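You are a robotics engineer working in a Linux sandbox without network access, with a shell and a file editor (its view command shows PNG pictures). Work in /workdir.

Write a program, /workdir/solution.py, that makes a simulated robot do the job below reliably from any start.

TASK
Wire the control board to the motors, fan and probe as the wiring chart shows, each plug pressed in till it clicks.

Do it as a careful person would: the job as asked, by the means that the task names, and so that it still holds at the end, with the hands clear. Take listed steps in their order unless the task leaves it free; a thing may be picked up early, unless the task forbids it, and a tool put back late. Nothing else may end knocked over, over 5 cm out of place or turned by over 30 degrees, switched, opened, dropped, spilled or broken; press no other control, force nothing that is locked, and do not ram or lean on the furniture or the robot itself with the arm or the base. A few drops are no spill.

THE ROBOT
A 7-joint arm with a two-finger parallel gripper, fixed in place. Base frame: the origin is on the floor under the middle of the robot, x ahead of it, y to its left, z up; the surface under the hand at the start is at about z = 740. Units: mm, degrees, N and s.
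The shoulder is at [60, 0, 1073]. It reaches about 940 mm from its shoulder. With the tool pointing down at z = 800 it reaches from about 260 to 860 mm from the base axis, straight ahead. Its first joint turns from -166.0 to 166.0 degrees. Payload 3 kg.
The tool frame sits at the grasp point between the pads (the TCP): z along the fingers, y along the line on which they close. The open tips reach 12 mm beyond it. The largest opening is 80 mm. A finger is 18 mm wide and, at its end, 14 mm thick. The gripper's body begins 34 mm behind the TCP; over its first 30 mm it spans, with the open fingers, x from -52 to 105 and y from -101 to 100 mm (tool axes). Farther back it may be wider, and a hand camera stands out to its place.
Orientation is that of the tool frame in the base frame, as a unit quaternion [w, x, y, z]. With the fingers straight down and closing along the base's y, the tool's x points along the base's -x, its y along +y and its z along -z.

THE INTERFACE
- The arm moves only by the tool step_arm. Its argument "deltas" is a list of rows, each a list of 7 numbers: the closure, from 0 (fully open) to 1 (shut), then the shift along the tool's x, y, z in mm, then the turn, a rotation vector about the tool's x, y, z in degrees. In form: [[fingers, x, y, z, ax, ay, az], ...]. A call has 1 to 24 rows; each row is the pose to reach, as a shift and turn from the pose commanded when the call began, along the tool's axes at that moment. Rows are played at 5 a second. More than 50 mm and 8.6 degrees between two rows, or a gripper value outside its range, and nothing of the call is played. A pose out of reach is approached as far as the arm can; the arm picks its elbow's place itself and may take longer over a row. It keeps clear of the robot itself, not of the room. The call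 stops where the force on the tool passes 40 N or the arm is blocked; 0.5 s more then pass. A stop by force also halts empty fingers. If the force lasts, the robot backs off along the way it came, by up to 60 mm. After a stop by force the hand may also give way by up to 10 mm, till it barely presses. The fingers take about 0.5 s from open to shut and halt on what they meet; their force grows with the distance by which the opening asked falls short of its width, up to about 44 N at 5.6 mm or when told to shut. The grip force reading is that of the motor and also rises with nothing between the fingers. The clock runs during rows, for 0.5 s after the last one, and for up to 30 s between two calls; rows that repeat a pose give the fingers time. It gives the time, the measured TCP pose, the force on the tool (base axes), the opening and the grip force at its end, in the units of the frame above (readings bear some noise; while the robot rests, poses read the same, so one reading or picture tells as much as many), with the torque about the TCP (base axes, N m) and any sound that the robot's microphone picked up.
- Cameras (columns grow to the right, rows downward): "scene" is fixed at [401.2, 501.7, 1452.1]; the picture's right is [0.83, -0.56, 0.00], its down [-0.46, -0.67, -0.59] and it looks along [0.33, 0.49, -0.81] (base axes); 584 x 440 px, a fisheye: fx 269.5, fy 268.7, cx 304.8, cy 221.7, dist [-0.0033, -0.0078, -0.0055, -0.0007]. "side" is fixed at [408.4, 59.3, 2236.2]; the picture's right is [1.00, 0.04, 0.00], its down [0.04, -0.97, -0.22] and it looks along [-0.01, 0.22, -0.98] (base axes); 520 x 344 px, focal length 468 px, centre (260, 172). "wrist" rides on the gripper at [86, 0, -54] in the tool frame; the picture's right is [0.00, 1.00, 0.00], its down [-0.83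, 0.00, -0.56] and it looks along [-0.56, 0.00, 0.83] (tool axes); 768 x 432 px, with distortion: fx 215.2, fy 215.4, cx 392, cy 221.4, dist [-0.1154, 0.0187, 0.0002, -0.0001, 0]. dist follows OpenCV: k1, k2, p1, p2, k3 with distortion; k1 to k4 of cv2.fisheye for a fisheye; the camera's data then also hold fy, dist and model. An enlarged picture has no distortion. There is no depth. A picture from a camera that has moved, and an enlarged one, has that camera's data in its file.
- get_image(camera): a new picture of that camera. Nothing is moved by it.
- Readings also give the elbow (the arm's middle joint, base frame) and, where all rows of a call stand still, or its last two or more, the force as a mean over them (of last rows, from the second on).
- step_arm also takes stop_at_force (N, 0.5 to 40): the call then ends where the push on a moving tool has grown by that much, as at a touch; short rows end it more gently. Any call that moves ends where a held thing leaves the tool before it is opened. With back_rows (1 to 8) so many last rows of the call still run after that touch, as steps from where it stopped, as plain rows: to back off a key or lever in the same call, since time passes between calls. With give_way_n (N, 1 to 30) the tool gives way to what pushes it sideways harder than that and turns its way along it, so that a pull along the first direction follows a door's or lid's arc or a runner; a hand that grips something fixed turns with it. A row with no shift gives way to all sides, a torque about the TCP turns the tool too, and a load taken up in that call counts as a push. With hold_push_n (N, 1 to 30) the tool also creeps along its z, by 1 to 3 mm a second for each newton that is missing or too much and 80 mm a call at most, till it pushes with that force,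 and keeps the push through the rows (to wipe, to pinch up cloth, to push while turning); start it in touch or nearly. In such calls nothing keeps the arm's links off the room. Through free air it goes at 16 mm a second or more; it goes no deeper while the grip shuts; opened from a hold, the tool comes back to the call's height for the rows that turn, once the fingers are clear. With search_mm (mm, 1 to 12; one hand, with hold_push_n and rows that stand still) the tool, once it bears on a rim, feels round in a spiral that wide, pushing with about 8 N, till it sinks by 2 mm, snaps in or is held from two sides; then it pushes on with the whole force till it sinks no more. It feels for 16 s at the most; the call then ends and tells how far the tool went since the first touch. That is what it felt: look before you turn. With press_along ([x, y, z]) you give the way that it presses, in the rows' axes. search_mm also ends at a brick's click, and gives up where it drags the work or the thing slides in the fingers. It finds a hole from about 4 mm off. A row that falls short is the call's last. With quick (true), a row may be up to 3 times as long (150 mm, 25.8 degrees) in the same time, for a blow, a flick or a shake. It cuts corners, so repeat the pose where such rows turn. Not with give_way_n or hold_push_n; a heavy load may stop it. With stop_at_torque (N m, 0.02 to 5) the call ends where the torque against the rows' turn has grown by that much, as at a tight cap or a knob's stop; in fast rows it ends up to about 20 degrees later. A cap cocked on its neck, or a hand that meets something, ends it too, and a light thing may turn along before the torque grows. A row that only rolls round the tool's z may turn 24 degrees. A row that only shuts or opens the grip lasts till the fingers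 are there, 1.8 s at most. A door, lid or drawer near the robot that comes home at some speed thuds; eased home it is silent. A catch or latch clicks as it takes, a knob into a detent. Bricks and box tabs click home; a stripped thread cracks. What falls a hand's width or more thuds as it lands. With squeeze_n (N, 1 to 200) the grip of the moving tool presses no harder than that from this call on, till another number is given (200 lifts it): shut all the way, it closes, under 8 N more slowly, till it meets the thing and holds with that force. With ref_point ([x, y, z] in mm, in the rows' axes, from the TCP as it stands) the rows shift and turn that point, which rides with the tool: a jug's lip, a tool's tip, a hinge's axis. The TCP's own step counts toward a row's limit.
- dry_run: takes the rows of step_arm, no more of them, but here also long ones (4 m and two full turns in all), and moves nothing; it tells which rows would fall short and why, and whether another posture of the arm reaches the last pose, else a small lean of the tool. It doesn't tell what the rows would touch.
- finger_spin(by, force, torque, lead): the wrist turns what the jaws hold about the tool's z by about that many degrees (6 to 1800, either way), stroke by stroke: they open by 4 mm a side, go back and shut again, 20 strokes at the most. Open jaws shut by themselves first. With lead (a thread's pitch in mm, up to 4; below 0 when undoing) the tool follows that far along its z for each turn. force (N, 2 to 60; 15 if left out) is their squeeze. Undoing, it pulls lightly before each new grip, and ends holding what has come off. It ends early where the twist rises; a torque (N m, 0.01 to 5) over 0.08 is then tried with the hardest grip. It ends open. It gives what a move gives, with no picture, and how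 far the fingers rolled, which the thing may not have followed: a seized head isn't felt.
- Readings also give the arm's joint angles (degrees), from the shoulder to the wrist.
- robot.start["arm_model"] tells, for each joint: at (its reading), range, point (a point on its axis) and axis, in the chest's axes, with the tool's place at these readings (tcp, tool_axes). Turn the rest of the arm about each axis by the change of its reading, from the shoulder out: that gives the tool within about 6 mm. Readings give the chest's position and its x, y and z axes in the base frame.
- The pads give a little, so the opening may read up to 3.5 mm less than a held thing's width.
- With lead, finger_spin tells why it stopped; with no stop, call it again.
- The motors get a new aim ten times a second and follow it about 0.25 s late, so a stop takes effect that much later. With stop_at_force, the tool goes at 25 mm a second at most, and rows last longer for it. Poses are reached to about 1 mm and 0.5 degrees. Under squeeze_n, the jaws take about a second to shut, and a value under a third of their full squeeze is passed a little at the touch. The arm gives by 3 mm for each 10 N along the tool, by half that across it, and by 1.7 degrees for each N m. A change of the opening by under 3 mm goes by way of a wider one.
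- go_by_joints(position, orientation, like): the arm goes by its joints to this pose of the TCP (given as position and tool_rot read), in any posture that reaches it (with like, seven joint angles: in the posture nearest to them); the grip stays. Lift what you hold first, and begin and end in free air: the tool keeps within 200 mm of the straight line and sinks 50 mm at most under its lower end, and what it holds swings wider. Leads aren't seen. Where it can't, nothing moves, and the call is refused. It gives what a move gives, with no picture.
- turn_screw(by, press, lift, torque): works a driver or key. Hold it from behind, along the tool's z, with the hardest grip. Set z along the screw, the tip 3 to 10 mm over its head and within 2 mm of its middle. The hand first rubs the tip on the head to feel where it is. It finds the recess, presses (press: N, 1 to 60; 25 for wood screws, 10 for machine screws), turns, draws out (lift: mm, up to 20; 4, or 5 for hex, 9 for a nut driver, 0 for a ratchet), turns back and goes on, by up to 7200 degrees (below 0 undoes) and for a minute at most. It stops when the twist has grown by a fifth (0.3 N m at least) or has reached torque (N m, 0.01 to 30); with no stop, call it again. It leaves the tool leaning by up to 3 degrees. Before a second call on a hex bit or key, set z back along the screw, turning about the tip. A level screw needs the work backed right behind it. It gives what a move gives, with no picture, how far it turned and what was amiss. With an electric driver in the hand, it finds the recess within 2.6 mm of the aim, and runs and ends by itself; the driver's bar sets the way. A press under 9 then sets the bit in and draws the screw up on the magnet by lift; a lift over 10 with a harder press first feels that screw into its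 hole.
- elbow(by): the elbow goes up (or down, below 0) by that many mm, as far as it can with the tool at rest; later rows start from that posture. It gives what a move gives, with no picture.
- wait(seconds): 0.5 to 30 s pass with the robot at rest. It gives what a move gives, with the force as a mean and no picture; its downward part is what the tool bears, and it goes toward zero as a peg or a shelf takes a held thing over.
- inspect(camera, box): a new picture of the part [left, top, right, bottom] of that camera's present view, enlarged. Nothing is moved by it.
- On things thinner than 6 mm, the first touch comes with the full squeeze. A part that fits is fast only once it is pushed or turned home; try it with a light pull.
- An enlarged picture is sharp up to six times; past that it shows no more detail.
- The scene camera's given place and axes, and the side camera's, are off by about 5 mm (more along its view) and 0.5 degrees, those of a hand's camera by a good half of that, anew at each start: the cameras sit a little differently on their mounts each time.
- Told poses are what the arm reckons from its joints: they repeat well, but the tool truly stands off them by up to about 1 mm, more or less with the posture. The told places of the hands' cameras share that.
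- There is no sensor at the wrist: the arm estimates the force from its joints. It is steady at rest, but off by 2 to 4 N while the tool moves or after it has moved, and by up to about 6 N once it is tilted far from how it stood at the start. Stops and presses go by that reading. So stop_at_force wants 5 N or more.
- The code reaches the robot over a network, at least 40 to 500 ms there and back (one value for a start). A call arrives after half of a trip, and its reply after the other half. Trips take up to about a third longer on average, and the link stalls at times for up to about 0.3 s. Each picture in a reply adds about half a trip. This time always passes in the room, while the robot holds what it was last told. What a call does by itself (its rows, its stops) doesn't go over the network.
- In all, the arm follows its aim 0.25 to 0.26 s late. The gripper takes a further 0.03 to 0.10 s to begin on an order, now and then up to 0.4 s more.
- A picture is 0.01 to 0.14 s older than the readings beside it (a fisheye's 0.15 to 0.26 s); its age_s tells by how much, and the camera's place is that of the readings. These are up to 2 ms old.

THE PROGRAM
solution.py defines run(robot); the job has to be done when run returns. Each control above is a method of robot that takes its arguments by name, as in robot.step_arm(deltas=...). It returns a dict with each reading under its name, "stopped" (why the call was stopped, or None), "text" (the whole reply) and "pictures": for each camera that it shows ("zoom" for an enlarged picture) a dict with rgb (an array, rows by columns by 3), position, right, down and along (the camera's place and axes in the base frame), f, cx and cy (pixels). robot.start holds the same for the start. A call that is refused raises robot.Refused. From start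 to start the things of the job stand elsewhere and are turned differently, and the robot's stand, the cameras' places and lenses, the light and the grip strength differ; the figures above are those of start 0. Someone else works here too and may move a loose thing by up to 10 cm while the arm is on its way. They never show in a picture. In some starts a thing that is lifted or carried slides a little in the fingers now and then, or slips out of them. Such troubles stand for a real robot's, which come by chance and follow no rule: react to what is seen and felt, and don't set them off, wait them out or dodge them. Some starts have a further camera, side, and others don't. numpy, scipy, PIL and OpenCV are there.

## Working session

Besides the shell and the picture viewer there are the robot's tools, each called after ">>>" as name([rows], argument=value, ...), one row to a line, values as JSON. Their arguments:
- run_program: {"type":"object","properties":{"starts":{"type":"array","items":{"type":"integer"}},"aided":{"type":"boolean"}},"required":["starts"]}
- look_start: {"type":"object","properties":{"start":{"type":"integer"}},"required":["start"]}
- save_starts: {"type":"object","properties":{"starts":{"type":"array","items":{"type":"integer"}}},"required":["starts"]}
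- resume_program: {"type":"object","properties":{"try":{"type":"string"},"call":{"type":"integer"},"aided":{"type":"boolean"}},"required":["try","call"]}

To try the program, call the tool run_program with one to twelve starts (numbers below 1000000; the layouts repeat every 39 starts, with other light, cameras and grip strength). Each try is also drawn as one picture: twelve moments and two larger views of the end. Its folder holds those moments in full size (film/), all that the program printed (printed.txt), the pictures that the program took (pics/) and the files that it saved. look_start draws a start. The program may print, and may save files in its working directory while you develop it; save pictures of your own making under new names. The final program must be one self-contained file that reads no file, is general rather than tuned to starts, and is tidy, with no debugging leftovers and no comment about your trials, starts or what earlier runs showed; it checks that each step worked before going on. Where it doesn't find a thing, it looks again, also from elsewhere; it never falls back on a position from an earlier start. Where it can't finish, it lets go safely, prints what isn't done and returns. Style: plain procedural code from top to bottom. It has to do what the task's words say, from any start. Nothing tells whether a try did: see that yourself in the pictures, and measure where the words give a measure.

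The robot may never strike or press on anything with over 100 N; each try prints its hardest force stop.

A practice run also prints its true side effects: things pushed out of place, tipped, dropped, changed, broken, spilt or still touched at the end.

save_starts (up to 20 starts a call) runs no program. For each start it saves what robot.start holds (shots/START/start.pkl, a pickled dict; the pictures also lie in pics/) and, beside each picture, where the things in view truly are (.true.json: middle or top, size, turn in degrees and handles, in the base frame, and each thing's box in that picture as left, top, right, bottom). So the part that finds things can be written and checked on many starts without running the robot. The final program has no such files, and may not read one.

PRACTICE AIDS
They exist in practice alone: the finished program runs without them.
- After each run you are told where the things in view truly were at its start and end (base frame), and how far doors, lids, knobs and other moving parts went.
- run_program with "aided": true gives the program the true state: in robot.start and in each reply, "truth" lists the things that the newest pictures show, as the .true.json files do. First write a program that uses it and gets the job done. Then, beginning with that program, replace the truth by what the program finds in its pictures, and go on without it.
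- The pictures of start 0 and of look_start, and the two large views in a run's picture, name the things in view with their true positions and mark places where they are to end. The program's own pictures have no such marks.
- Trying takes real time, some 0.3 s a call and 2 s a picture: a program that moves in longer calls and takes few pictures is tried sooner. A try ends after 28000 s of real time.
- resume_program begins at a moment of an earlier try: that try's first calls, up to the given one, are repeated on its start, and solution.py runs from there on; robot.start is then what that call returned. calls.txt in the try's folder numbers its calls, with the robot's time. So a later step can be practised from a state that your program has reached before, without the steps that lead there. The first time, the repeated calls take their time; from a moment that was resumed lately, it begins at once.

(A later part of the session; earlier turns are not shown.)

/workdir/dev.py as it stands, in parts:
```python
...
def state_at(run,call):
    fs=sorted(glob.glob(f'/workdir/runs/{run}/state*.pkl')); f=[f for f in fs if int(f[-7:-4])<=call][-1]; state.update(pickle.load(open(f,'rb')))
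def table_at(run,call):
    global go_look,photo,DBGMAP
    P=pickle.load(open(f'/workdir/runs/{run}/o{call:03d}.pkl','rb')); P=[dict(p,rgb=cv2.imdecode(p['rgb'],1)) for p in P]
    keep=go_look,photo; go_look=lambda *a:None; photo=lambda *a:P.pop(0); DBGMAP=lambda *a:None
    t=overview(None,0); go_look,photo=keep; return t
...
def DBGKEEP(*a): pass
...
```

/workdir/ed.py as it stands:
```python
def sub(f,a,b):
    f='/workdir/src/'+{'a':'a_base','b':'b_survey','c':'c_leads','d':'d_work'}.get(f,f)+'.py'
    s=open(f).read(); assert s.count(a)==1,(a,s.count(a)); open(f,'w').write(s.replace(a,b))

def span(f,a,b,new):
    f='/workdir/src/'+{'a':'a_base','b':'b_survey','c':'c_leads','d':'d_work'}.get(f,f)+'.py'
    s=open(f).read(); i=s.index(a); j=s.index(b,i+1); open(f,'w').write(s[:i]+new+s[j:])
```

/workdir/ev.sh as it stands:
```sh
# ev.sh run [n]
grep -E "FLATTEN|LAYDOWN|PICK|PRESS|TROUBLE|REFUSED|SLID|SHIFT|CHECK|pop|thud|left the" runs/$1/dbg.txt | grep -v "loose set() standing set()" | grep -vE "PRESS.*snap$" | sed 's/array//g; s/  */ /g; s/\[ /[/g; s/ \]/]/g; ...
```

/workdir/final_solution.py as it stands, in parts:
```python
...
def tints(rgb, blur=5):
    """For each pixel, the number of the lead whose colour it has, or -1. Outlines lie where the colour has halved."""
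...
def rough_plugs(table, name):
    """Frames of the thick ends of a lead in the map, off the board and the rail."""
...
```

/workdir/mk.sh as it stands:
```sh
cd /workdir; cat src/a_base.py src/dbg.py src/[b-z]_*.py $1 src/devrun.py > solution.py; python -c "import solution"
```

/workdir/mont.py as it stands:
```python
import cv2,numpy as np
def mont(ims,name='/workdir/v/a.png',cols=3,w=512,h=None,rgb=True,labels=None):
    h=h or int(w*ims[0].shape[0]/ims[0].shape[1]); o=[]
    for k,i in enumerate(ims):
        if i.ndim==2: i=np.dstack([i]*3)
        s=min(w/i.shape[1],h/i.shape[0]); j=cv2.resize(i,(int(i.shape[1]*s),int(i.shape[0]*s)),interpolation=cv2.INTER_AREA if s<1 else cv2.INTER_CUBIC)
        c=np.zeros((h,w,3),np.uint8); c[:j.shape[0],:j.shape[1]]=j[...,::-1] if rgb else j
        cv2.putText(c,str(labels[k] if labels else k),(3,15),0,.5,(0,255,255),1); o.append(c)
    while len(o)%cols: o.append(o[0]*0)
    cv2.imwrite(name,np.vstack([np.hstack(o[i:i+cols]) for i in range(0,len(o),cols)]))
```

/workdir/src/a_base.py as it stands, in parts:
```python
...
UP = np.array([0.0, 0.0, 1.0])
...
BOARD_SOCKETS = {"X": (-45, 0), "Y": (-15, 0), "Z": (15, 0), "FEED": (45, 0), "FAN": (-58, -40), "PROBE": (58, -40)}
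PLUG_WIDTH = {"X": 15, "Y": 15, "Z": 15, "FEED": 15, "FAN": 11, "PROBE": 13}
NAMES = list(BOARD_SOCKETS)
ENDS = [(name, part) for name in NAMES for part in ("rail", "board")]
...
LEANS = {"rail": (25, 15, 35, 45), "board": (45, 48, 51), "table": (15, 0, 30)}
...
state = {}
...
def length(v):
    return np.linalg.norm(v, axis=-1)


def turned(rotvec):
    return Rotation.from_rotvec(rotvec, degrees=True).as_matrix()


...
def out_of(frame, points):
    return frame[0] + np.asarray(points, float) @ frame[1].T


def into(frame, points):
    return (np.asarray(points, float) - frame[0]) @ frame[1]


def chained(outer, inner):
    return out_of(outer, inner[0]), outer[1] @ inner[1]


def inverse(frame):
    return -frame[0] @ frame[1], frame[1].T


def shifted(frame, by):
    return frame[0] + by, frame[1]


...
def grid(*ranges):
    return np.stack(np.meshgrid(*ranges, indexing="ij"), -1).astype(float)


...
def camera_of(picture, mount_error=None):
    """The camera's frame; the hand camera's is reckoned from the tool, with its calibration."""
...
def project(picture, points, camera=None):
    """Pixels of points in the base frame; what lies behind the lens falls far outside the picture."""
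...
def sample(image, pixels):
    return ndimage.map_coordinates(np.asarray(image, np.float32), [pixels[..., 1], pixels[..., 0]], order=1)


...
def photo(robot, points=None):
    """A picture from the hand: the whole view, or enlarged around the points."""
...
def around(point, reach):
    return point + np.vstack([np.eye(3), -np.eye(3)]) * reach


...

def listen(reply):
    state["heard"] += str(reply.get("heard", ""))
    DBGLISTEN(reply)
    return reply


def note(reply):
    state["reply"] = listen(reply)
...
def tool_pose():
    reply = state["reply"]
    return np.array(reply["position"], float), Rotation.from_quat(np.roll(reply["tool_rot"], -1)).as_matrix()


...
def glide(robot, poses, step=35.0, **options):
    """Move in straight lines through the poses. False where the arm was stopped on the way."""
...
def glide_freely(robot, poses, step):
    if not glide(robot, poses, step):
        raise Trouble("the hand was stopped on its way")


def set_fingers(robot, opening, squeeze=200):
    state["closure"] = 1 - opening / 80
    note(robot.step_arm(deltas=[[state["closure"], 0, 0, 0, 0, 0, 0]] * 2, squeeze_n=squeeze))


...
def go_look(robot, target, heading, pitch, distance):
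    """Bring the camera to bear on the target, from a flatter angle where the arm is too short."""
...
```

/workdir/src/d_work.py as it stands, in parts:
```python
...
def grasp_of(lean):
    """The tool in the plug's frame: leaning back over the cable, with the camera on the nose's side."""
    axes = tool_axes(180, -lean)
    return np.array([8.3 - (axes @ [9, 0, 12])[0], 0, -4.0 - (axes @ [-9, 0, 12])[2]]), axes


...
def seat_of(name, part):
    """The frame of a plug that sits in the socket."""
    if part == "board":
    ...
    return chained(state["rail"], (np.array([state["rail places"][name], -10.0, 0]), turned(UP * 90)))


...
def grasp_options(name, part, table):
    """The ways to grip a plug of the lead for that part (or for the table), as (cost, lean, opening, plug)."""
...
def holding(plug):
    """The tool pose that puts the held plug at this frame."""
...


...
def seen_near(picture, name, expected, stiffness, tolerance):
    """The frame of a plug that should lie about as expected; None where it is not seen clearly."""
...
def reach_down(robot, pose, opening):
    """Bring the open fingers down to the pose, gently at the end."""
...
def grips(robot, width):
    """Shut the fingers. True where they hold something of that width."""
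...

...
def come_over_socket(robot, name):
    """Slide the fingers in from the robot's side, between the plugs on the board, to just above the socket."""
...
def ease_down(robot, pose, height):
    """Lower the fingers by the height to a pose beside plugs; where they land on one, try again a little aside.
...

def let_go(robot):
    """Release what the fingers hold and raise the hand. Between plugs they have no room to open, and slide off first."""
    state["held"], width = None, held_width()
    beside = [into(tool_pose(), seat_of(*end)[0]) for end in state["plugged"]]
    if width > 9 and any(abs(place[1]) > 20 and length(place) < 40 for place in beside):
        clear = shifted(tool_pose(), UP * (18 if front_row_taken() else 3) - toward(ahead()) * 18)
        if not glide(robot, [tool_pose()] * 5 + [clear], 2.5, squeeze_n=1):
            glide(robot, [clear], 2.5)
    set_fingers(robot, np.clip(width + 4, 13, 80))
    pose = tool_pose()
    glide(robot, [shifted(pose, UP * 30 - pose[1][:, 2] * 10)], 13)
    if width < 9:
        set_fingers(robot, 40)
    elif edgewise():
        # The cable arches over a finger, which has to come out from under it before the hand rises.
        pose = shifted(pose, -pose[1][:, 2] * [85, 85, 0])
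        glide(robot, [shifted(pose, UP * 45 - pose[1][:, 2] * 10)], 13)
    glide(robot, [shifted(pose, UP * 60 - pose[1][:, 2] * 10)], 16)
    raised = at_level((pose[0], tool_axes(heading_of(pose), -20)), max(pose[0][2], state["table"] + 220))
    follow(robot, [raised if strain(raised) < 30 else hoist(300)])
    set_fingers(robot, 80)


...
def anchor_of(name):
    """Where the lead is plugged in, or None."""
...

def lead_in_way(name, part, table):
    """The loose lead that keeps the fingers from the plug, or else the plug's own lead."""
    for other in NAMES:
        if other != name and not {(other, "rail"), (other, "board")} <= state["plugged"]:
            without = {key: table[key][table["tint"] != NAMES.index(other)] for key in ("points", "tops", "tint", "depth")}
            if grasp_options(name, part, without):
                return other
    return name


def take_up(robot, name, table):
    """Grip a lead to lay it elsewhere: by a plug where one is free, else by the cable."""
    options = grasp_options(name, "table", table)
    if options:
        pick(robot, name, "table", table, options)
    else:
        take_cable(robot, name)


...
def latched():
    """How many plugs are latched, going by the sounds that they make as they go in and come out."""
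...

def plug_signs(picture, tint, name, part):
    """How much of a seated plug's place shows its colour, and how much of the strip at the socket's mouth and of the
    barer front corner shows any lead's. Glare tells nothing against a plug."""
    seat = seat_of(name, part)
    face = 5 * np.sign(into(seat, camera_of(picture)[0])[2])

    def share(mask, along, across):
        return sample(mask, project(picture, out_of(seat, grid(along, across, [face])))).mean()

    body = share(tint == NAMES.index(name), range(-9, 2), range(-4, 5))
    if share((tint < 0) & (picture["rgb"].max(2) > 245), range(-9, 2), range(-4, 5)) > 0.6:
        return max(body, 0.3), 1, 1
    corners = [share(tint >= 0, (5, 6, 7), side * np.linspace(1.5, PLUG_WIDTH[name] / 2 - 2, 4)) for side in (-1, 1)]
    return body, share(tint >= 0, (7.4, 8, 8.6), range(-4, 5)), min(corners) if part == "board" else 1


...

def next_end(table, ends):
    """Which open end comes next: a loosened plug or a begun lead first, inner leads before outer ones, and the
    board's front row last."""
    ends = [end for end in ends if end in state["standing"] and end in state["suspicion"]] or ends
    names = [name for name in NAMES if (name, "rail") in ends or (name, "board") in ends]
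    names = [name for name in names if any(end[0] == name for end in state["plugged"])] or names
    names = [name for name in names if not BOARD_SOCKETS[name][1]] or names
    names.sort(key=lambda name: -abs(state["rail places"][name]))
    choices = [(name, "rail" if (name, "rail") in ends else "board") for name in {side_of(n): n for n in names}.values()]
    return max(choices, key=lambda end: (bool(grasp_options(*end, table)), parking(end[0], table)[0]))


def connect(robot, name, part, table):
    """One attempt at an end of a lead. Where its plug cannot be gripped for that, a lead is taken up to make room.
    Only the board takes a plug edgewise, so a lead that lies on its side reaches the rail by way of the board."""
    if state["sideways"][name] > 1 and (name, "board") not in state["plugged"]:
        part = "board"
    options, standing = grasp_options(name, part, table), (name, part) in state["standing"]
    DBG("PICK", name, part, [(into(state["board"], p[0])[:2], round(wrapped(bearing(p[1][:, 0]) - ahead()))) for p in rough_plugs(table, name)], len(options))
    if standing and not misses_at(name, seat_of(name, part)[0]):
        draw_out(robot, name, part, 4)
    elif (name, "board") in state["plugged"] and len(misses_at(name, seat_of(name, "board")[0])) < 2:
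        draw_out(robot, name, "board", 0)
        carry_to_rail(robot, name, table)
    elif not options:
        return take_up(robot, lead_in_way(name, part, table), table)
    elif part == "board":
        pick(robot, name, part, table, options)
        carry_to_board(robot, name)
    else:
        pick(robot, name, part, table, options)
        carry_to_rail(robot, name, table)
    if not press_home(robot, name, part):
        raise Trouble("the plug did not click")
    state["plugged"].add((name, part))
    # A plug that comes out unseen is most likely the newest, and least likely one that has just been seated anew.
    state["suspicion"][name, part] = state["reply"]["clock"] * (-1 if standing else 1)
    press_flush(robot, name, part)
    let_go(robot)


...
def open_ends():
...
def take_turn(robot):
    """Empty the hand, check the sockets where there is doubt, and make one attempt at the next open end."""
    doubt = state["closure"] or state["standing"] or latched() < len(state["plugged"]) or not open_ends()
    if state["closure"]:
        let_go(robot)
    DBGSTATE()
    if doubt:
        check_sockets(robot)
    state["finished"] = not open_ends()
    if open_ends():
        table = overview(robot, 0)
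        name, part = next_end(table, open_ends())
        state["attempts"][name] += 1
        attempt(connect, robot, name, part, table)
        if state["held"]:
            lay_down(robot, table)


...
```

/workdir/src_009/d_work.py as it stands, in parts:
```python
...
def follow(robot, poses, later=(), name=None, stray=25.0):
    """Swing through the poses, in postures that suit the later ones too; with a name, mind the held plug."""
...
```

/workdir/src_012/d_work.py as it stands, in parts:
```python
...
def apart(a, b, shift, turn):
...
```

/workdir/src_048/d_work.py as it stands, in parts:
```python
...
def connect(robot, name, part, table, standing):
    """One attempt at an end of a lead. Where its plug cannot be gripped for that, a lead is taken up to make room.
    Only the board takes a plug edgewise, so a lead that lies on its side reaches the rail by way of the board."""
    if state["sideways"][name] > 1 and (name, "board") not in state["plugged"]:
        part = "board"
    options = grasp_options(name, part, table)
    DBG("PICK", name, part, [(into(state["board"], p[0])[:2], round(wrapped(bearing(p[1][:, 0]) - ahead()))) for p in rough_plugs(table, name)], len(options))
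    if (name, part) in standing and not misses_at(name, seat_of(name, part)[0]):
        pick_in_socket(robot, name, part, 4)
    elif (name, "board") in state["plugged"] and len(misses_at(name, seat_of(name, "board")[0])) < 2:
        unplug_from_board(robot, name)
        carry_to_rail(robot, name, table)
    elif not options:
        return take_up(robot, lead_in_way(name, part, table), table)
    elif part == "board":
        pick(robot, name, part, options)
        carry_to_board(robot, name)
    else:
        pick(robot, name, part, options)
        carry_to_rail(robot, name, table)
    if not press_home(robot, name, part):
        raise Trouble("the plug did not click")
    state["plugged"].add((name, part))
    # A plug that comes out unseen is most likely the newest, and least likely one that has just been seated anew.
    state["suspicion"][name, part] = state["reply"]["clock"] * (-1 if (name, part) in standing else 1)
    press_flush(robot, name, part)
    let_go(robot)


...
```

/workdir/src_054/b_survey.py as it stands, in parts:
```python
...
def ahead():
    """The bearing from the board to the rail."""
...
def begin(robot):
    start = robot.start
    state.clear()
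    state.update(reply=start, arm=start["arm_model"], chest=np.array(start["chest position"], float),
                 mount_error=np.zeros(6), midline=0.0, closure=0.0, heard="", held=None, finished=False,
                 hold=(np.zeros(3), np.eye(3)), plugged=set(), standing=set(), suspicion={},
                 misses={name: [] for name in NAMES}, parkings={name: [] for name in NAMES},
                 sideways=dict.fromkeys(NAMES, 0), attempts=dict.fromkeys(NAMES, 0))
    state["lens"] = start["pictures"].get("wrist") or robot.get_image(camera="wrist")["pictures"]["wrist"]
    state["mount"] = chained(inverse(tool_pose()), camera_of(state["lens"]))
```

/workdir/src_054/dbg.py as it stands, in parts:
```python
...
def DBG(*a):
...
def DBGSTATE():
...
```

```bash
cd /workdir && cat > e71.py <<'EOF'
from ed import *
span('d','def lead_in_way(','def take_up(','''def lead_in_way(name, part, table):
    """The loose lead that keeps the fingers from the plug, or else the plug's own lead."""
    loose = [other for other in NAMES if other != name and not {(other, "rail"), (other, "board")} <= state["plugged"]]
    for purpose in [part] if grasp_options(name, "table", table) else [part, "table"]:
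        for other in loose:
            without = {key: table[key][table["tint"] != NAMES.index(other)] for key in ("points", "tops", "tint", "depth")}
            if grasp_options(name, purpose, without):
                return other
    return name


''')
sub('d','''def let_go(robot):
''','''def press_again(robot, name, part):
    """Push on the shoulders of a plug in its socket, with the fingertips astride its cable. True where it is felt home."""
    seat, axes, opening = seat_of(name, part), grasp_of(LEANS[part][0])[1], 16 if part == "board" else 36
    beside, behind, home, beyond = [chained(seat, ([x, 0, z] - axes @ [9, 0, 12], axes))
                                    for x, z in ((-19, 17), (-19, 1), (-10, 1), (1, 1))]
    follow(robot, [shifted(beside, UP * 70)], [home])
    set_fingers(robot, opening)
    glide_freely(robot, [beside, behind], 10)
    set_fingers(robot, 8)
    glide(robot, [beyond], 1, stop_at_force=20)
    short = (home[0] - tool_pose()[0]) @ seat[1][:, 0]
    DBG("AGAIN", name, part, (tool_pose()[0] - home[0]) @ seat[1], latched(), state["reply"].get("heard", ""))
    glide(robot, [behind], 3)
    set_fingers(robot, opening)
    glide_freely(robot, [beside, shifted(beside, UP * 70)], 10)
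    set_fingers(robot, 80)
    return abs(short) < 2


def let_go(robot):
''')
span('d','def plug_signs(','def next_end(','''def sits_askew(picture, name):
    """Whether the lead's plug is seen levered aside in its socket on the rail."""
    seat = seat_of(name, "rail")
    plug = seen_near(picture, name, seat, [1e-4, 1e-4, 1, 1e3, 1e3, 1e-4], 0.45)
    return bool(plug) and apart(seat, plug, 4, 7)


def plug_signs(picture, tint, name, part):
    """How much of a seated plug's place shows its colour, how much of the strip at the socket's mouth shows any
    lead's, and whether it stands straight. Glare tells nothing against a plug."""
    seat = seat_of(name, part)
    face = 5 * np.sign(into(seat, camera_of(picture)[0])[2])

    def share(mask, along, across):
        return sample(mask, project(picture, out_of(seat, grid(along, across, [face])))).mean()

    body = share(tint == NAMES.index(name), range(-9, 2), range(-4, 5))
    if share((tint < 0) & (picture["rgb"].max(2) > 245), range(-9, 2), range(-4, 5)) > 0.6:
        return max(body, 0.3), 1, True
    corners = [share(tint >= 0, (5, 6, 7), side * np.linspace(1.5, PLUG_WIDTH[name] / 2 - 2, 4)) for side in (-1, 1)]
    straight = min(corners) > 0.6 if part == "board" else not sits_askew(picture, name)
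    return body, share(tint >= 0, (7.4, 8, 8.6), range(-4, 5)), straight


def look_at_sockets(robot):
    """The ends whose plugs show in their sockets in one view, those that show in both, and those that seem home."""
    signs = {end: [] for end in ENDS}
    for part, x, swivel, pitch, distance in (("board", 0, 25, 15, 205), ("board", 0, -25, 15, 205),
                                             ("rail", -100, 0, -8, 250), ("rail", 100, 0, -8, 250)):
        go_look(robot, out_of(state[part], [x, -15, 0]), ahead() + swivel, pitch, distance)
        picture = photo(robot, [around(seat_of(name, part)[0], 25) for name in NAMES])
        DBGKEEP("check", picture, part)
        tint = tints(picture["rgb"])
        for name in NAMES:
            signs[name, part].append(plug_signs(picture, tint, name, part))
    body, mouth, straight = np.array(list(signs.values()), float).T
    present = body.max(0) > 0.25
    verdicts = present, body.min(0) > 0.45, present & (mouth.max(0) > 0.2) & straight.all(0)
    return [{end for end, holds in zip(ENDS, verdict) if holds} for verdict in verdicts]


def check_sockets(robot):
    """Forget the plugs that have left their sockets. Press both plugs of a lead again where one is not seen home,
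    and then the others, newest first, while one that was heard to come out is not found. True where none needed it."""
    present, state["standing"], home = look_at_sockets(robot)
    plugged = state["plugged"]
    disturbed, calm = {name for name, _ in plugged - home}, True
    DBG("CHECK loose", plugged - home, "absent", plugged - present)
    if latched() < len(plugged):
        plugged &= present
    for end in sorted(plugged - state["felt"], key=lambda end: (end in home, end[0] not in disturbed, -state["seated at"][end])):
        if end[0] in disturbed or latched() < len(plugged):
            calm = False
            plugged.discard(end)
            if press_again(robot, *end) or end in home and latched() > len(plugged):
                plugged.add(end)
                state["felt"].add(end)
    DBG("CHECK kept", len(plugged), latched(), state["standing"] - plugged or "")
    return calm


''')
sub('d','and end in state["suspicion"]]','and end in state["seated at"]]')
sub('d','''    options, standing = grasp_options(name, part, table), (name, part) in state["standing"]
''','''    options = grasp_options(name, part, table)
    standing = (name, part) in state["standing"] and len(rough_plugs(table, name)) < 1 + (anchor_of(name) is None)
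''')
sub('d','''    # A plug that comes out unseen is most likely the newest, and least likely one that has just been seated anew.
    state["suspicion"][name, part] = state["reply"]["clock"] * (-1 if standing else 1)
''','''    state["seated at"][name, part] = state["reply"]["clock"]
''')
span('d','    doubt = state["closure"]','    if open_ends():\n        table','''    doubt = state["closure"] or state["standing"] - state["plugged"] or latched() < len(state["plugged"]) or not open_ends()
    if state["closure"]:
        let_go(robot)
    DBGSTATE()
    if doubt:
        state["finished"] = check_sockets(robot) and not open_ends()
''')
sub('b','''plugged=set(), standing=set(), suspicion={},''','''plugged=set(), standing=set(), felt=set(),''')
sub('b','''    state["lens"] = start''','''    state["seated at"] = {}
    state["lens"] = start''')
sub('a','''def listen(reply):
    state["heard"] += str(reply.get("heard", ""))
''','''def listen(reply):
    """Keep the sounds. Once a plug has popped out, none counts as felt home any more."""
    heard = str(reply.get("heard", ""))
    state["heard"] += heard
    if "pop" in heard:
        state["felt"].clear()
''')
EOF
python e71.py; sed -i 's/state\["seated at"\] = {}/XXXX/; /XXXX/d; s/felt=set(),/felt=set(), clicks={},/' src/b_survey.py; sed -i 's/"seated at"/"clicks"/g' src/d_work.py; tail -14 src/b_survey.py
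sed -i 's/FLATTEN|/FLATTEN|AGAIN|EASE|/' ev.sh
cat > pull.py <<'EOF'

LIMIT[0]=1100
_look=look_at_sockets; DONE=[]
def grab(robot,name,part):
    plug,width=seat_of(name,part),PLUG_WIDTH[name]; lean=LEANS[part][0]
    state["hold"]=inverse(grasp_of(lean)); state["plugged"].discard((name,part))
    follow(robot,[shifted(holding(plug),UP*80+plug[1][:,2]*14)],[holding(plug)])
    if part=="rail": reach_down(robot,holding(plug),width+8)
    else:
        set_fingers(robot,width+(6 if BOARD_SOCKETS[name][1] else 1.4)); come_over_socket(robot,name); ease_down(robot,holding(plug),11)
    grips(robot,width); state["plugged"].add((name,part)); return plug
def look_at_sockets(robot):
    if len(state["plugged"])==12 and len(DONE)<7:
        k=len(DONE); DONE.append(1); name=NAMES[(int(robot.start["position"][0]*10)+k//2)%6]
        if k in (0,2):
            part="board" if k==0 else "rail"
            plug=grab(robot,name,part); p0=tool_pose()
            for d in (3,4,5,6,7,8):
                glide(robot,[shifted(p0,-plug[1][:,0]*d)],1)
                if "pop" in state["reply"].get("heard",""): break
            DBG("SHIFT pulled",name,part,d); let_go(robot)
        if k==4:
            plug=grab(robot,name,"rail"); m=out_of(plug,[10,0,0]); p=tool_pose(); R=turned(UP*16)
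            glide(robot,[(m+R@(p[0]-m)-plug[1][:,0]*1.5,R@p[1])],1); DBG("SHIFT levered",name); let_go(robot)
        if k==6:
            DBG("SHIFT phantom pop"); listen({"heard":"pop"})
    return _look(robot)
EOF
sh mk.sh pull.py
```

```text
def begin(robot):
    start = robot.start
    state.clear()
    state.update(reply=start, arm=start["arm_model"], chest=np.array(start["chest position"], float),
                 mount_error=np.zeros(6), midline=0.0, closure=0.0, heard="", held=None, finished=False,
                 hold=(np.zeros(3), np.eye(3)), plugged=set(), standing=set(), felt=set(), clicks={},
                 misses={name: [] for name in NAMES}, parkings={name: [] for name in NAMES},
                 sideways=dict.fromkeys(NAMES, 0), attempts=dict.fromkeys(NAMES, 0))
    state["lens"] = start["pictures"].get("wrist") or robot.get_image(camera="wrist")["pictures"]["wrist"]
    state["mount"] = chained(inverse(tool_pose()), camera_of(state["lens"]))
```

```bash
cd /workdir && sed -i 's/len(DONE)<7/len(DONE)<5/; s/+k\/\/2)%6/+k)%6/; s/if k in (0,2):/if k in (0,1,3):/; s/part="board" if k==0 else/part="board" if k!=1 else/; s/if k==4:/if k==2:/; s/if k==6:/if k==4:/' pull.py && sh mk.sh pull.py
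```

```text
(no output)
```

>>> run_program(starts=[458,461,397])

```text
start 458: the program ran to its end; ended at 1476 s after 895 calls; force stops 0; side effects: none; picture: runs/059_start458/film.png
truly, at the start (base frame, mm): yellow lead middle [645.0, 212.0, 742.0]; yellow plug middle [559.0, 321.0, 745.0], turned 40.0 degrees; yellow plug middle [731.0, 104.0, 745.0], turned -141.0 degrees; green lead middle [192.0, 707.0, 742.0]; green plug middle [109.0, 818.0, 745.0], turned 38.0 degrees; green plug middle [278.0, 599.0, 745.0], turned -142.0 degrees; blue lead middle [252.0, 673.0, 742.0]; blue plug middle [182.0, 793.0, 745.0], turned 31.0 degrees; blue plug middle [326.0, 556.0, 745.0], turned -149.0 degrees; purple lead middle [597.0, 275.0, 743.0]; purple plug middle [464.0, 308.0, 745.0], turned 72.0 degrees; purple plug middle [734.0, 270.0, 745.0], turned -84.0 degrees; red lead middle [728.0, 351.0, 742.0]; red plug middle [605.0, 415.0, 745.0], turned 62.0 degrees; red plug middle [849.0, 284.0, 745.0], turned -118.0 degrees; orange lead middle [399.0, 696.0, 742.0]
truly, at the end (base frame, mm): yellow lead middle [459.0, 558.0, 786.0]; yellow plug middle [523.0, 616.0, 776.0], turned -45.0 degrees; yellow plug middle [435.0, 542.0, 775.0], turned 136.0 degrees; green lead middle [436.0, 567.0, 781.0]; green plug middle [457.0, 520.0, 774.0], turned 134.0 degrees; green plug middle [472.0, 667.0, 776.0], turned -45.0 degrees; blue lead middle [529.0, 487.0, 781.0]; blue plug middle [478.0, 499.0, 774.0], turned 137.0 degrees; blue plug middle [625.0, 514.0, 776.0], turned -45.0 degrees; purple lead middle [503.0, 524.0, 777.0]; purple plug middle [574.0, 565.0, 776.0], turned -45.0 degrees; purple plug middle [499.0, 478.0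, 775.0], turned 134.0 degrees; red lead middle [400.0, 602.0, 774.0]; red plug middle [398.0, 522.0, 775.0], turned 135.0 degrees; red plug middle [421.0, 718.0, 776.0], turned -45.0 degrees; orange lead middle [560.0, 444.0, 771.0]
Setback: the plug sits badly between the fingers
All twelve plugs clicked home.

start 461: the program ran to its end; ended at 2164 s after 1100 calls; force stops 0; side effects: wb orange lead a is still touched; picture: runs/059_start461/film.png
truly, at the start (base frame, mm): yellow lead middle [668.0, 196.0, 745.0]; yellow plug middle [542.0, 252.0, 745.0], turned 60.0 degrees; yellow plug middle [799.0, 152.0, 745.0], turned -105.0 degrees; green lead middle [300.0, 525.0, 742.0]; green plug middle [247.0, 653.0, 745.0], turned 23.0 degrees; green plug middle [357.0, 399.0, 745.0], turned -157.0 degrees; blue lead middle [237.0, 499.0, 742.0]; blue plug middle [170.0, 620.0, 745.0], turned 30.0 degrees; blue plug middle [309.0, 381.0, 745.0], turned -150.0 degrees; purple lead middle [676.0, 238.0, 743.0]; purple plug middle [631.0, 369.0, 745.0], turned 21.0 degrees; purple plug middle [718.0, 105.0, 745.0], turned -163.0 degrees; red lead middle [711.0, 153.0, 742.0]; red plug middle [648.0, 276.0, 745.0], turned 24.0 degrees; red plug middle [772.0, 29.0, 745.0], turned -153.0 degrees; orange lead middle [290.0, 656.0, 742.0]
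truly, at the end (base frame, mm): yellow lead middle [444.0, 495.0, 757.0]; yellow plug middle [558.0, 510.0, 776.0], turned -45.0 degrees; yellow plug middle [336.0, 569.0, 745.0], turned 41.0 degrees; green lead middle [510.0, 469.0, 796.0]; green plug middle [492.0, 414.0, 775.0], turned 135.0 degrees; green plug middle [507.0, 561.0, 776.0], turned -45.0 degrees; blue plug middle [513.0, 392.0, 775.0], turned 135.0 degrees; blue plug middle [660.0, 408.0, 776.0], turned -45.0 degrees; purple lead middle [557.0, 397.0, 795.0]; purple plug middle [535.0, 372.0, 775.0], turned 135.0 degrees; purple plug middle [609.0, 459.0, 776.0], turned -45.0 degrees; red lead middle [439.0, 499.0, 781.0]; red plug middle [434.0, 417.0, 774.0], turned 135.0 degrees; red plug middle [456.0, 612.0, 776.0], turned -45.0 degrees; orange lead middle [661.0, 241.0, 751.0]; orange plug middle [668.0, 117.0, 747.0], turned 35.0 degrees
Setback: the plug is not squarely between the fingers
Setback: the plug is not squarely between the fingers
Setback: the plug is not squarely between the fingers
Setback: the plug is not squarely between the fingers
Setback: the plug is not squarely between the fingers
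Setback: the plug lies on its side
Setback: the plug is not squarely between the fingers
Setback: the plug is not squarely between the fingers
Setback: the plug is not squarely between the fingers
Setback: the lead slipped from the fingers
call limit 10

start 397: the program ran to its end; ended at 1738 s after 1021 calls; force stops 0; side effects: wb green lead is still touched; picture: runs/059_start397/film.png
truly, at the start (base frame, mm): yellow lead middle [590.0, 137.0, 742.0]; yellow plug middle [528.0, 261.0, 745.0], turned 27.0 degrees; yellow plug middle [651.0, 13.0, 747.0], turned -155.0 degrees; green lead middle [153.0, 394.0, 742.0]; green plug middle [54.0, 492.0, 745.0], turned 46.0 degrees; green plug middle [254.0, 300.0, 745.0], turned -134.0 degrees; blue lead middle [219.0, 502.0, 742.0]; blue plug middle [128.0, 607.0, 745.0], turned 42.0 degrees; blue plug middle [310.0, 398.0, 745.0], turned -140.0 degrees; purple lead middle [636.0, 6.0, 742.0]; purple plug middle [509.0, 59.0, 745.0], turned 68.0 degrees; purple plug middle [765.0, -46.0, 745.0], turned -112.0 degrees; red lead middle [732.0, 151.0, 742.0]; red plug middle [602.0, 198.0, 745.0], turned 70.0 degrees; red plug middle [862.0, 102.0, 745.0], turned -110.0 degrees; orange lead middle [257.0, 353.0, 742.0]
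truly, at the end (base frame, mm): yellow lead middle [429.0, 311.0, 783.0]; yellow plug middle [400.0, 294.0, 775.0], turned 135.0 degrees; yellow plug middle [488.0, 369.0, 776.0], turned -45.0 degrees; green lead middle [609.0, 218.0, 915.0]; green plug middle [594.0, 209.0, 859.0], turned 63.0 degrees; green plug middle [630.0, 252.0, 894.0], turned -3.0 degrees; blue lead middle [495.0, 242.0, 785.0]; blue plug middle [589.0, 267.0, 776.0], turned -45.0 degrees; blue plug middle [443.0, 252.0, 775.0], turned 135.0 degrees; purple lead middle [473.0, 258.0, 787.0]; purple plug middle [538.0, 318.0, 776.0], turned -45.0 degrees; purple plug middle [464.0, 230.0, 775.0], turned 135.0 degrees; red lead middle [360.0, 354.0, 768.0]; red plug middle [362.0, 275.0, 775.0], turned 135.0 degrees; red plug middle [386.0, 470.0, 776.0], turned -45.0 degrees; orange lead middle [525.0, 199.0, 778.0]
Setback: the plug lies on its side
Setback: the plug lies on its side
Not plugged in: the Y lead at the rail, the Y lead at the board
```

```bash
cd /workdir && cp final_solution.py solution.py; for r in 059_start458 059_start397; do echo == $r; grep -E "AGAIN|EASE|SHIFT|CHECK|TROUBLE|pop|PRESS.*[0-9] $" runs/$r/dbg.txt | sed 's/ F \[.*EXTRA//; s/  */ /g' | cut -c1-120 | awk '!/CHECK kept 12 12/' | tail -62; done
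```

```text
== 059_start458
[264 387.3] EASE 0 [ 0.3 -0.3 0.2]
[409 607.3] EASE 0 [-0.7 0.7 13.6]
[411 609.7] EASE 0.8 [ 0.6 0. 14.1]
[413 612.2] EASE -0.8 [-0.6 0.2 14.3]
[415 614.6] EASE 1.6 [ 1.2 0. 14.3]
[417 617.8] EASE -1.6 [-0.9 -0.2 -2.1]
[422 624.6] . [-12.6 -11.2 50. ] {'heard': 'pop'}
[422 624.6] SHIFT pulled Y board 6
[437 648.6] CHECK loose {('Y', 'board'), ('Y', 'rail')} absent {('Y', 'board')}
[442 663.8] AGAIN Y rail [ 0.7 0.3 -3.7] 11 
[446 670.1] CHECK kept 11 11 
[458 682.8] SHIFT Y [-114.9 -83.2 26.4] -152.11 13.0
[463 692.6] SHIFT to [np.int64(46)] 22.0
[481 722.9] CHECK loose set() absent set()
[481 722.9] CHECK kept 11 11 
[494 743.6] SHIFT to [np.int64(46), np.int64(61)] 22.0
[512 773.1] CHECK loose {('Y', 'rail')} absent set()
[512 773.1] CHECK kept 11 11 
[540 810.4] EASE 0 [-0.4 -0.4 0.1]
[558 843.6] . [107.5 98.7 46.6] {'heard': 'pop'}
[558 843.6] SHIFT pulled Z rail 4
[571 863.8] CHECK loose {('Z', 'rail')} absent set()
[576 878.8] AGAIN Z rail [ 0.5 -0. -1.6] 12 snap
[586 900.0] AGAIN Z board [-0.1 0.4 -0.8] 12 
[595 915.6] SHIFT levered FEED
[608 936.1] CHECK loose {('FEED', 'rail')} absent set()
[613 951.9] AGAIN FEED rail [ 0.9 -1. -5.5] 12 
[622 972.8] AGAIN FEED board [-0. -0.4 -0.7] 12 
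[632 988.3] EASE 0 [ 0.2 -0. 0.4]
[635 992.3] . [-57.9 -50.7 53.1] {'heard': 'pop'}
[635 992.3] SHIFT pulled FAN board 4
[649 1013.1] CHECK loose {('FAN', 'board'), ('FAN', 'rail')} absent {('FAN', 'board')}
[654 1028.0] AGAIN FAN rail [ 0.9 1.9 -3.1] 11 
[658 1034.4] CHECK kept 11 11 
[670 1047.9] SHIFT FAN [-90.9 -87. 35.5] -134.6 13.0
[675 1057.6] SHIFT to [np.int64(46)] 22.0
[693 1088.5] CHECK loose set() absent set()
[693 1088.5] CHECK kept 11 11 
[708 1111.0] TROUBLE the plug sits badly between the fingers
[723 1131.7] CHECK loose set() absent set()
[723 1131.7] CHECK kept 11 11 
[750 1181.1] PRESS FAN board [ 0.7 -0.6 3.6] 11 
[754 1187.8] PRESS FAN board [ 0.7 -0.6 0.8] 11 
[766 1206.8] SHIFT phantom pop
[775 1219.7] CHECK loose set() absent set()
[782 1236.6] AGAIN FAN board [ 0.6 -0.2 -1.4] 11 
[791 1254.4] AGAIN Y board [-0. -1.8 0.8] 11 
[800 1271.7] AGAIN PROBE board [ 0.6 0.5 -0.1] 11 
[810 1295.2] AGAIN PROBE rail [ 0.4 -0.8 -2.1] 11 
[819 1313.8] AGAIN FAN rail [ 0.9 2.5 -2.5] 11 
[828 1331.7] AGAIN Y rail [ 0.9 1.1 -3.9] 11 
[838 1353.9] AGAIN X board [-0.1 -0.6 -0.9] 11 
[847 1374.0] AGAIN X rail [ 0.7 0.5 -3.5] 11 
[856 1394.6] AGAIN Z board [ 0.1 0.1 -0.6] 11 
[865 1414.5] AGAIN Z rail [ 0.8 -0.1 -4.9] 11 
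[874 1434.7] AGAIN FEED board [-0. 0.7 -0.4] 11 
[883 1454.8] AGAIN FEED rail [ 0.6 0.1 -4.7] 11 
[887 1461.5] CHECK kept 12 11 
[895 1475.4] CHECK loose set() absent set()
[895 1475.4] CHECK kept 12 11 
== 059_start397
[176 305.6] CHECK loose set() absent set()
[176 305.6] CHECK kept 4 4 
[237 412.5] CHECK loose set() absent set()
[237 412.5] CHECK kept 5 5 
[272 468.5] CHECK loose set() absent set()
[272 468.5] CHECK kept 5 5 
[307 524.8] CHECK loose set() absent set()
[307 524.8] CHECK kept 5 5 
[342 580.6] CHECK loose set() absent set()
[342 580.6] CHECK kept 5 5 
[428 718.1] EASE 0 [-0.4 -0.2 -0.5]
[574 962.9] EASE 0 [-0.2 0.1 11.3]
[576 965.9] EASE 0.8 [ 0.1 -0.7 0.6]
[579 970.4] . [-15.9 -11.8 52. ] {'heard': 'pop'}
[579 970.4] SHIFT pulled Y board 4
[593 995.1] CHECK loose {('Y', 'board')} absent set()
[599 1011.9] AGAIN Y board [10.4 -0.1 0.3] 11 
[609 1036.3] AGAIN Y rail [ 0.8 -0.2 -1.4] 11 
[613 1043.2] CHECK kept 11 11 
[625 1058.3] SHIFT Y [-94.2 47.5 42. ] -143.44 13.0
[630 1068.9] SHIFT to [np.int64(46)] 57.0
[634 1077.3] . [-147.7 63.5 57.2] {'heard': 'pop'}
[648 1099.5] CHECK loose {('Y', 'rail')} absent {('Y', 'rail')}
[648 1099.5] CHECK kept 10 10 
[660 1113.1] SHIFT Y [-113.5 -40.1 23.5] -153.09 13.0
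[686 1163.0] CHECK loose set() absent set()
[686 1163.0] CHECK kept 10 10 
[699 1185.0] TROUBLE the plug lies on its side
[714 1205.0] CHECK loose set() absent set()
[714 1205.0] CHECK kept 10 10 
[727 1227.0] TROUBLE the plug lies on its side
[742 1247.5] CHECK loose set() absent set()
[742 1247.5] CHECK kept 10 10 
[769 1297.2] EASE 0 [-0.2 0.2 -0.3]
[790 1334.3] EASE 0 [0.2 0. 0.8]
[792 1337.9] . [-16.3 -10.4 60.1] {'heard': 'pop'}
[826 1405.8] SHIFT to [np.int64(46)] 22.0
[830 1419.3] . [-251.9 -58.5 95.6] {'heard': 'pop'}
[845 1445.8] CHECK loose {('Y', 'rail')} absent {('Y', 'rail')}
[845 1445.8] CHECK kept 10 10 
[857 1459.4] SHIFT Y [-169.1 1.8 18.4] -15.29 13.0
[883 1508.8] CHECK loose set() absent set()
[883 1508.8] CHECK kept 10 10 
[925 1573.9] SHIFT Y [-168.4 13.7 11.9] 117.67 13.0
[930 1585.2] SHIFT to [np.int64(46), np.int64(61)] 57.0
[948 1617.6] CHECK loose set() absent set()
[948 1617.6] CHECK kept 11 11 
[960 1631.1] SHIFT Y [-140. 48. 57.2] 129.72 13.0
[965 1642.0] SHIFT to [np.int64(46), np.int64(61), np.int64(46)] 57.0
[969 1649.8] . [-158.1 51.4 57.2] {'heard': 'pop'}
[983 1674.5] CHECK loose {('Y', 'rail')} absent {('Y', 'rail')}
[983 1674.5] CHECK kept 10 10 
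[995 1689.0] SHIFT Y [-138.2 42.1 31.1] 139.08 13.0
[1021 1737.9] CHECK loose set() absent set()
[1021 1737.9] CHECK kept 10 10 
```

```bash
cd /workdir && grep -E "PICK|FLATTEN|AGAIN|EASE|SHIFT|TROUBLE|pop|thud|PRESS| LAY " runs/059_start461/dbg.txt | sed 's/ F \[.*EXTRA//; s/array//g; s/np.int64//g; s/\.[0-9]*//g; s/[(),]//g; s/  */ /g' | cut -c1-90 | head -130 | tr '\n' ';'; ls runs/059_start461/m*.jpg | wc -l
```

```text
[22 41] PICK X rail [[381 28] -61 [138 -78] 108] 8;[31 60] LAY 64 [-226 -15 -23];[41 83] PRESS X rail [0 0 0] 1 snap;[52 102] PICK X board [[-232 -2] 83] 0;[83 164] PICK X board [[-233 -3 ] 83] 0;[92 184] FLATTEN PROBE 7 [-12 0] 13;[118 234] PICK X board [[-232 -3 ] 83] 0;[127 254] FLATTEN PROBE 6 [-10 1 ] 13;[153 303] PICK X board [[-232 -3] 82] 0;[162 322] FLATTEN PROBE 8 [-15 -0] 13;[188 371] PICK X board [[-232 -3 ] 82] 0;[197 391] FLATTEN PROBE 8 [-19 0] 13;[223 441] PICK X board [[-231 -3] 83] 0;[232 457] SHIFT PROBE [-392 101 14] 147 13;[261 519] PICK X board [[-233 -3] 83] 0;[270 539] FLATTEN PROBE 8 [ -5 -85] 10;[295 590] PICK X board [[-232 -3] 83] 0;[304 610] FLATTEN PROBE 9 [-12 -86] 10;[329 658] PICK X board [[-232 -3] 82] 0;[338 679] FLATTEN PROBE 10 [-0 0] 10;[340 682] TROUBLE the plug is not squarely between the fingers;[358 713] PICK X board [[-232 -1] 83] 0;[367 732] FLATTEN PROBE 5 [ -1 -88] 10;[369 735] TROUBLE the plug is not squarely between the fingers;[387 766] PICK X board [[-232 -3 ] 83] 0;[396 787] FLATTEN PROBE 7 [-1 90 ] 10;[421 837] PICK X board [[-233 -3] 82] 0;[430 859] FLATTEN PROBE 9 [-17 -89] 10;[432 862] TROUBLE the plug is not squarely between the fingers;[450 895] PICK X board [[-232 -3 ] 83] 0;[459 915] FLATTEN PROBE 7 [-10 -89] 10;[484 965] PICK Y rail [[-104 -106] -114 [-357 -6 ] 71] 8;[493 982] LAY 52 [-281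 -57 -23];[503 1002] PRESS Y rail [-1 0 0] 2 snap;[514 1022] PICK Y board [[-273 -55] 102] 2;[534 1061] PRESS Y board [0 0 0] 3 snap;[545 1079] PICK FEED rail [[119 63] 64 [360 -59 ] -114] 0;[576 1142] PICK FEED rail [[122 61] 63 [361 -59] -117] 4;[585 1160] LAY 46 [196 -77 -23];[595 1181] PRESS FEED rail [ 0 -0 1] 4 snap;[606 1200] PICK FEED board [[194 -83] -116] 2;[626 1241] PRESS FEED board [ 0 0 -0] 5 snap;[638 1260] PICK Z rail [[-125 -153] -108 [-388 -84] 78] 8;[647 1279] LAY 46 [268 -77 -23];[657 1303] PRESS Z rail [0 0 0] 6 snap;[668 1322] PICK Z board [[296 -50] -107] 2;[689 1362] EASE 0 [0 0 0];[690 1366] PRESS Z board [0 0 0] 7 snap;[704 1391] PICK PROBE rail [[-383 59] 101] 4;[713 1413] FLATTEN PROBE 10 [-22 -89] 10;[715 1416] TROUBLE the plug is not squarely between the fingers;[733 1447] PICK PROBE rail [[-387 59] 93] 4;[742 1468] FLATTEN PROBE 8 [-14 89] 10;[744 1471] TROUBLE the plug is not squarely between the fingers;[762 1502] PICK FAN rail [[-379 -41 ] 119 [-125 -3] -114] 4;[771 1523] FLATTEN FAN 7 [-10 0] 11;[775 1528] LAY 43 [-334 -87 -23];[785 1551] PRESS FAN rail [-1 0 0] 8 snap;[796 1569] PICK FAN board [[-331 -89] 114] 2;[816 1610] PRESS FAN board [0 0 0] 9 snap;[827 1628] PICK PROBE rail [[-387 60] 90] 0;[836 1643] SHIFT PROBE [-338 58 20] 86 13;[865 1706] PICK PROBE rail [[408 -43] -118 [149 -15] 92] 8;[874 1728] FLATTEN PROBE 8 [-18 -89] 10;[875 1729] TROUBLE the plug lies on its side;[893 1760] PICK PROBE rail [[408 -42] -124 [150 -16] 93] 8;[902 1784] FLATTEN PROBE 8 [-12 88] 10;[904 1786] TROUBLE the plug is not squarely between the fingers;[922 1816] PICK PROBE rail [[408 -43] -122 [150 -16] 95] 8;[931 1838] FLATTEN PROBE 7 [-12 89] 11;[933 1841] TROUBLE the plug is not squarely between the fingers;[951 1870] PICK PROBE rail [[408 -43] -122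 [150 -16] 95] 4;[960 1891] FLATTEN PROBE 9 [-15 -89] 10;[962 1894] TROUBLE the plug is not squarely between the fingers;[980 1924] PICK PROBE rail [[409 -37] -128 [154 -10] 107] 0;[989 1940] SHIFT PROBE [187 -0 15] 98 13;[1018 2002] PICK PROBE rail [[154 -4] 46 [404 -41] -71] 8;[1030 2028] FLATTEN PROBE 4 [-0 0] 16;[1034 2034] LAY 43 [333 -87 -23];[1044 2060] PRESS PROBE rail [ 2 -0 0] 10 snap;[1055 2079] PICK PROBE board [[313 -93] -106] 3;[1064 2099] FLATTEN PROBE 6 [ 9 -2] 13;[1068 2105] TROUBLE the lead slipped from the fingers;[1087 2135] PICK PROBE board [[317 -87] -101] 3;[1097 2159] FLATTEN PROBE 6 [10 -2] 13;43
```

```bash
cd /workdir && cat > t70.py <<'EOF'
from dev import *
run='059_start461'
fs=sorted(glob.glob(f'runs/{run}/m*.jpg'),key=lambda f:int(f.split('/m')[-1][:-4]))
sel=[fs[i] for i in (0,1,2,3,6,8)]
mont([cv2.imread(f) for f in sel],cols=2,w=800,rgb=False,labels=[f[-8:-4] for f in sel])
state_at(run,83); t=table_at(run,83)
pl=rough_plugs(t,'X')[0]; c=into(pl,t['points']); near=length(c)<45
print([(NAMES[k],int((t['tint'][near]==k).sum())) for k in range(6)])
print(c[near&(t['tint']==5)][:,:2].round().tolist()[:40])
EOF
python t70.py
```

```text
[('X', 528), ('Y', 0), ('Z', 0), ('FEED', 0), ('FAN', 0), ('PROBE', 33)]
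[[12.0, 8.0], [12.0, -6.0], [10.0, 8.0], [11.0, -8.0], [10.0, -8.0], [5.0, -8.0], [-7.0, 8.0], [-8.0, 8.0], [-18.0, 2.0], [-20.0, 3.0], [-21.0, 2.0], [-20.0, -2.0], [-22.0, 2.0], [-21.0, -2.0], [-24.0, 2.0], [-23.0, -2.0], [-25.0, 2.0], [-24.0, -2.0], [-28.0, -1.0], [-29.0, 2.0], [-29.0, -2.0], [-30.0, 2.0], [-30.0, -2.0], [-31.0, 2.0], [-30.0, -2.0], [-32.0, 2.0], [-31.0, -2.0], [-33.0, 2.0], [-32.0, -2.0], [-34.0, 2.0], [-33.0, -2.0], [-35.0, 2.0], [-34.0, -2.0]]
```

View /workdir/v/a.png

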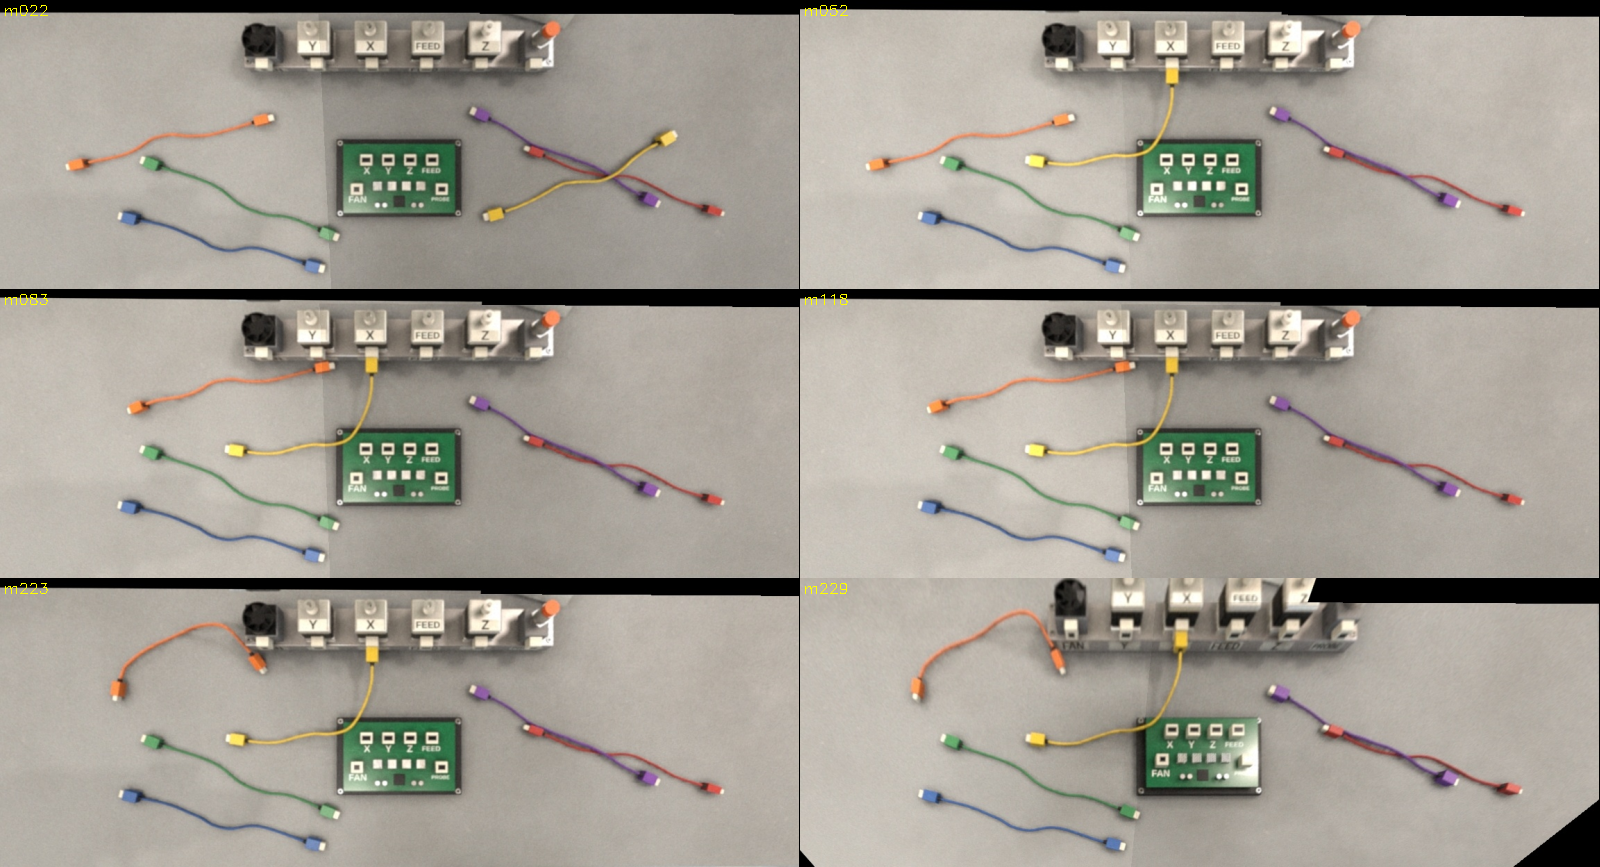

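```bash
cd /workdir && for f in runs/05*/dbg.txt; do grep -A2 -E "FLATTEN.* -?(8[0-9]|9[0-9])\.[0-9 ]\]" $f | grep -v "^--" | sed 's/.*FLATTEN/FL/; s/.* w \([0-9.]*\) .*/w \1/; s/.*\(near\|TROUBLE\).*/\1/' | tr '\n' ' ' | sed 's/FL/\nFL/g; s/  */ /g' | sed "s|^FL|${f:5:12}|"; done | grep . | tail -40
```

```text
050_start397 Z 10.06 [14.6 89.4] 10.8 w 9.0 w 9.0 
050_start397 Y 7.84 [ 0.1 -89.9] 10.2 w 9.0 TROUBLE 
050_start403 FEED 9.2 [ 6.5 89.2] 10.1 w 9.0 [233 382.3] LAYDOWN FEED 
050_start403 FEED 8.9 [ 8.7 89.1] 10.1 w 9.0 [264 430.5] LAYDOWN FEED 
050_start403 FEED 9.15 [ 5.1 89.3] 10.7 w 9.2 w 9.2 
050_start421 FEED 8.7 [ -0.7 -89.9] 10.2 w 9.0 [232 380.8] LAYDOWN FEED 
050_start421 FEED 8.65 [ -1.1 -89.9] 10.2 w 9.0 w 9.0 
052_start430 X 11.06 [-23.5 -89.4] 10.7 w 9.0 w 9.0 
053_start439 FEED 9.17 [10.7 81.5] 10.8 w 9.0 w 9.0 
058_start458 Y 10.45 [-14.6 89.8] 10.5 w 9.0 [308 488.7] LAYDOWN Y 
059_start397 Y 6.83 [ 1.8 -82.7] 10.5 w 9.0 TROUBLE 
059_start397 Y 5.23 [ 3.1 -84.5] 10.8 w 9.0 w 9.0 
059_start397 Y 5.97 [ 0. 89.7] 10.2 w 9.0 [826 1405.8] LAYDOWN Y 
059_start458 Y 9.12 [ -9. -88.7] 10.5 w 9.0 [494 743.6] LAYDOWN Y 
059_start461 PROBE 8.86 [ -5.1 -85.8] 10.6 w 9.0 [271 541.5] LAYDOWN PROBE 
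059_start461 PROBE 9.92 [-12.4 -86.8] 10.3 w 9.0 [305 612.2] LAYDOWN PROBE 
059_start461 PROBE 5.26 [ -1.5 -88.6] 10.6 w 9.4 w 9.4 
059_start461 PROBE 7.79 [-1.2 90. ] 10.6 w 9.0 [397 788.6] LAYDOWN PROBE 
059_start461 PROBE 9.53 [-17.7 -89.9] 10.6 w 9.4 w 9.4 
059_start461 PROBE 7.83 [-10.6 -89.8] 10.3 w 9.0 [460 917.1] LAYDOWN PROBE 
059_start461 PROBE 10.36 [-22.3 -89.5] 10.6 w 9.4 w 9.4 
059_start461 PROBE 8.87 [-14. 89.9] 10.6 w 9.4 w 9.4 
059_start461 PROBE 8.41 [-18. -89.9] 10.6 w 9.0 TROUBLE 
059_start461 PROBE 8.32 [-12.8 88.6] 10.6 w 9.4 w 9.4 
059_start461 PROBE 7.82 [-12.4 89.1] 11.0 w 9.4 w 9.4 
059_start461 PROBE 9.43 [-15. -89.3] 10.6 w 9.4 w 9.4 
```

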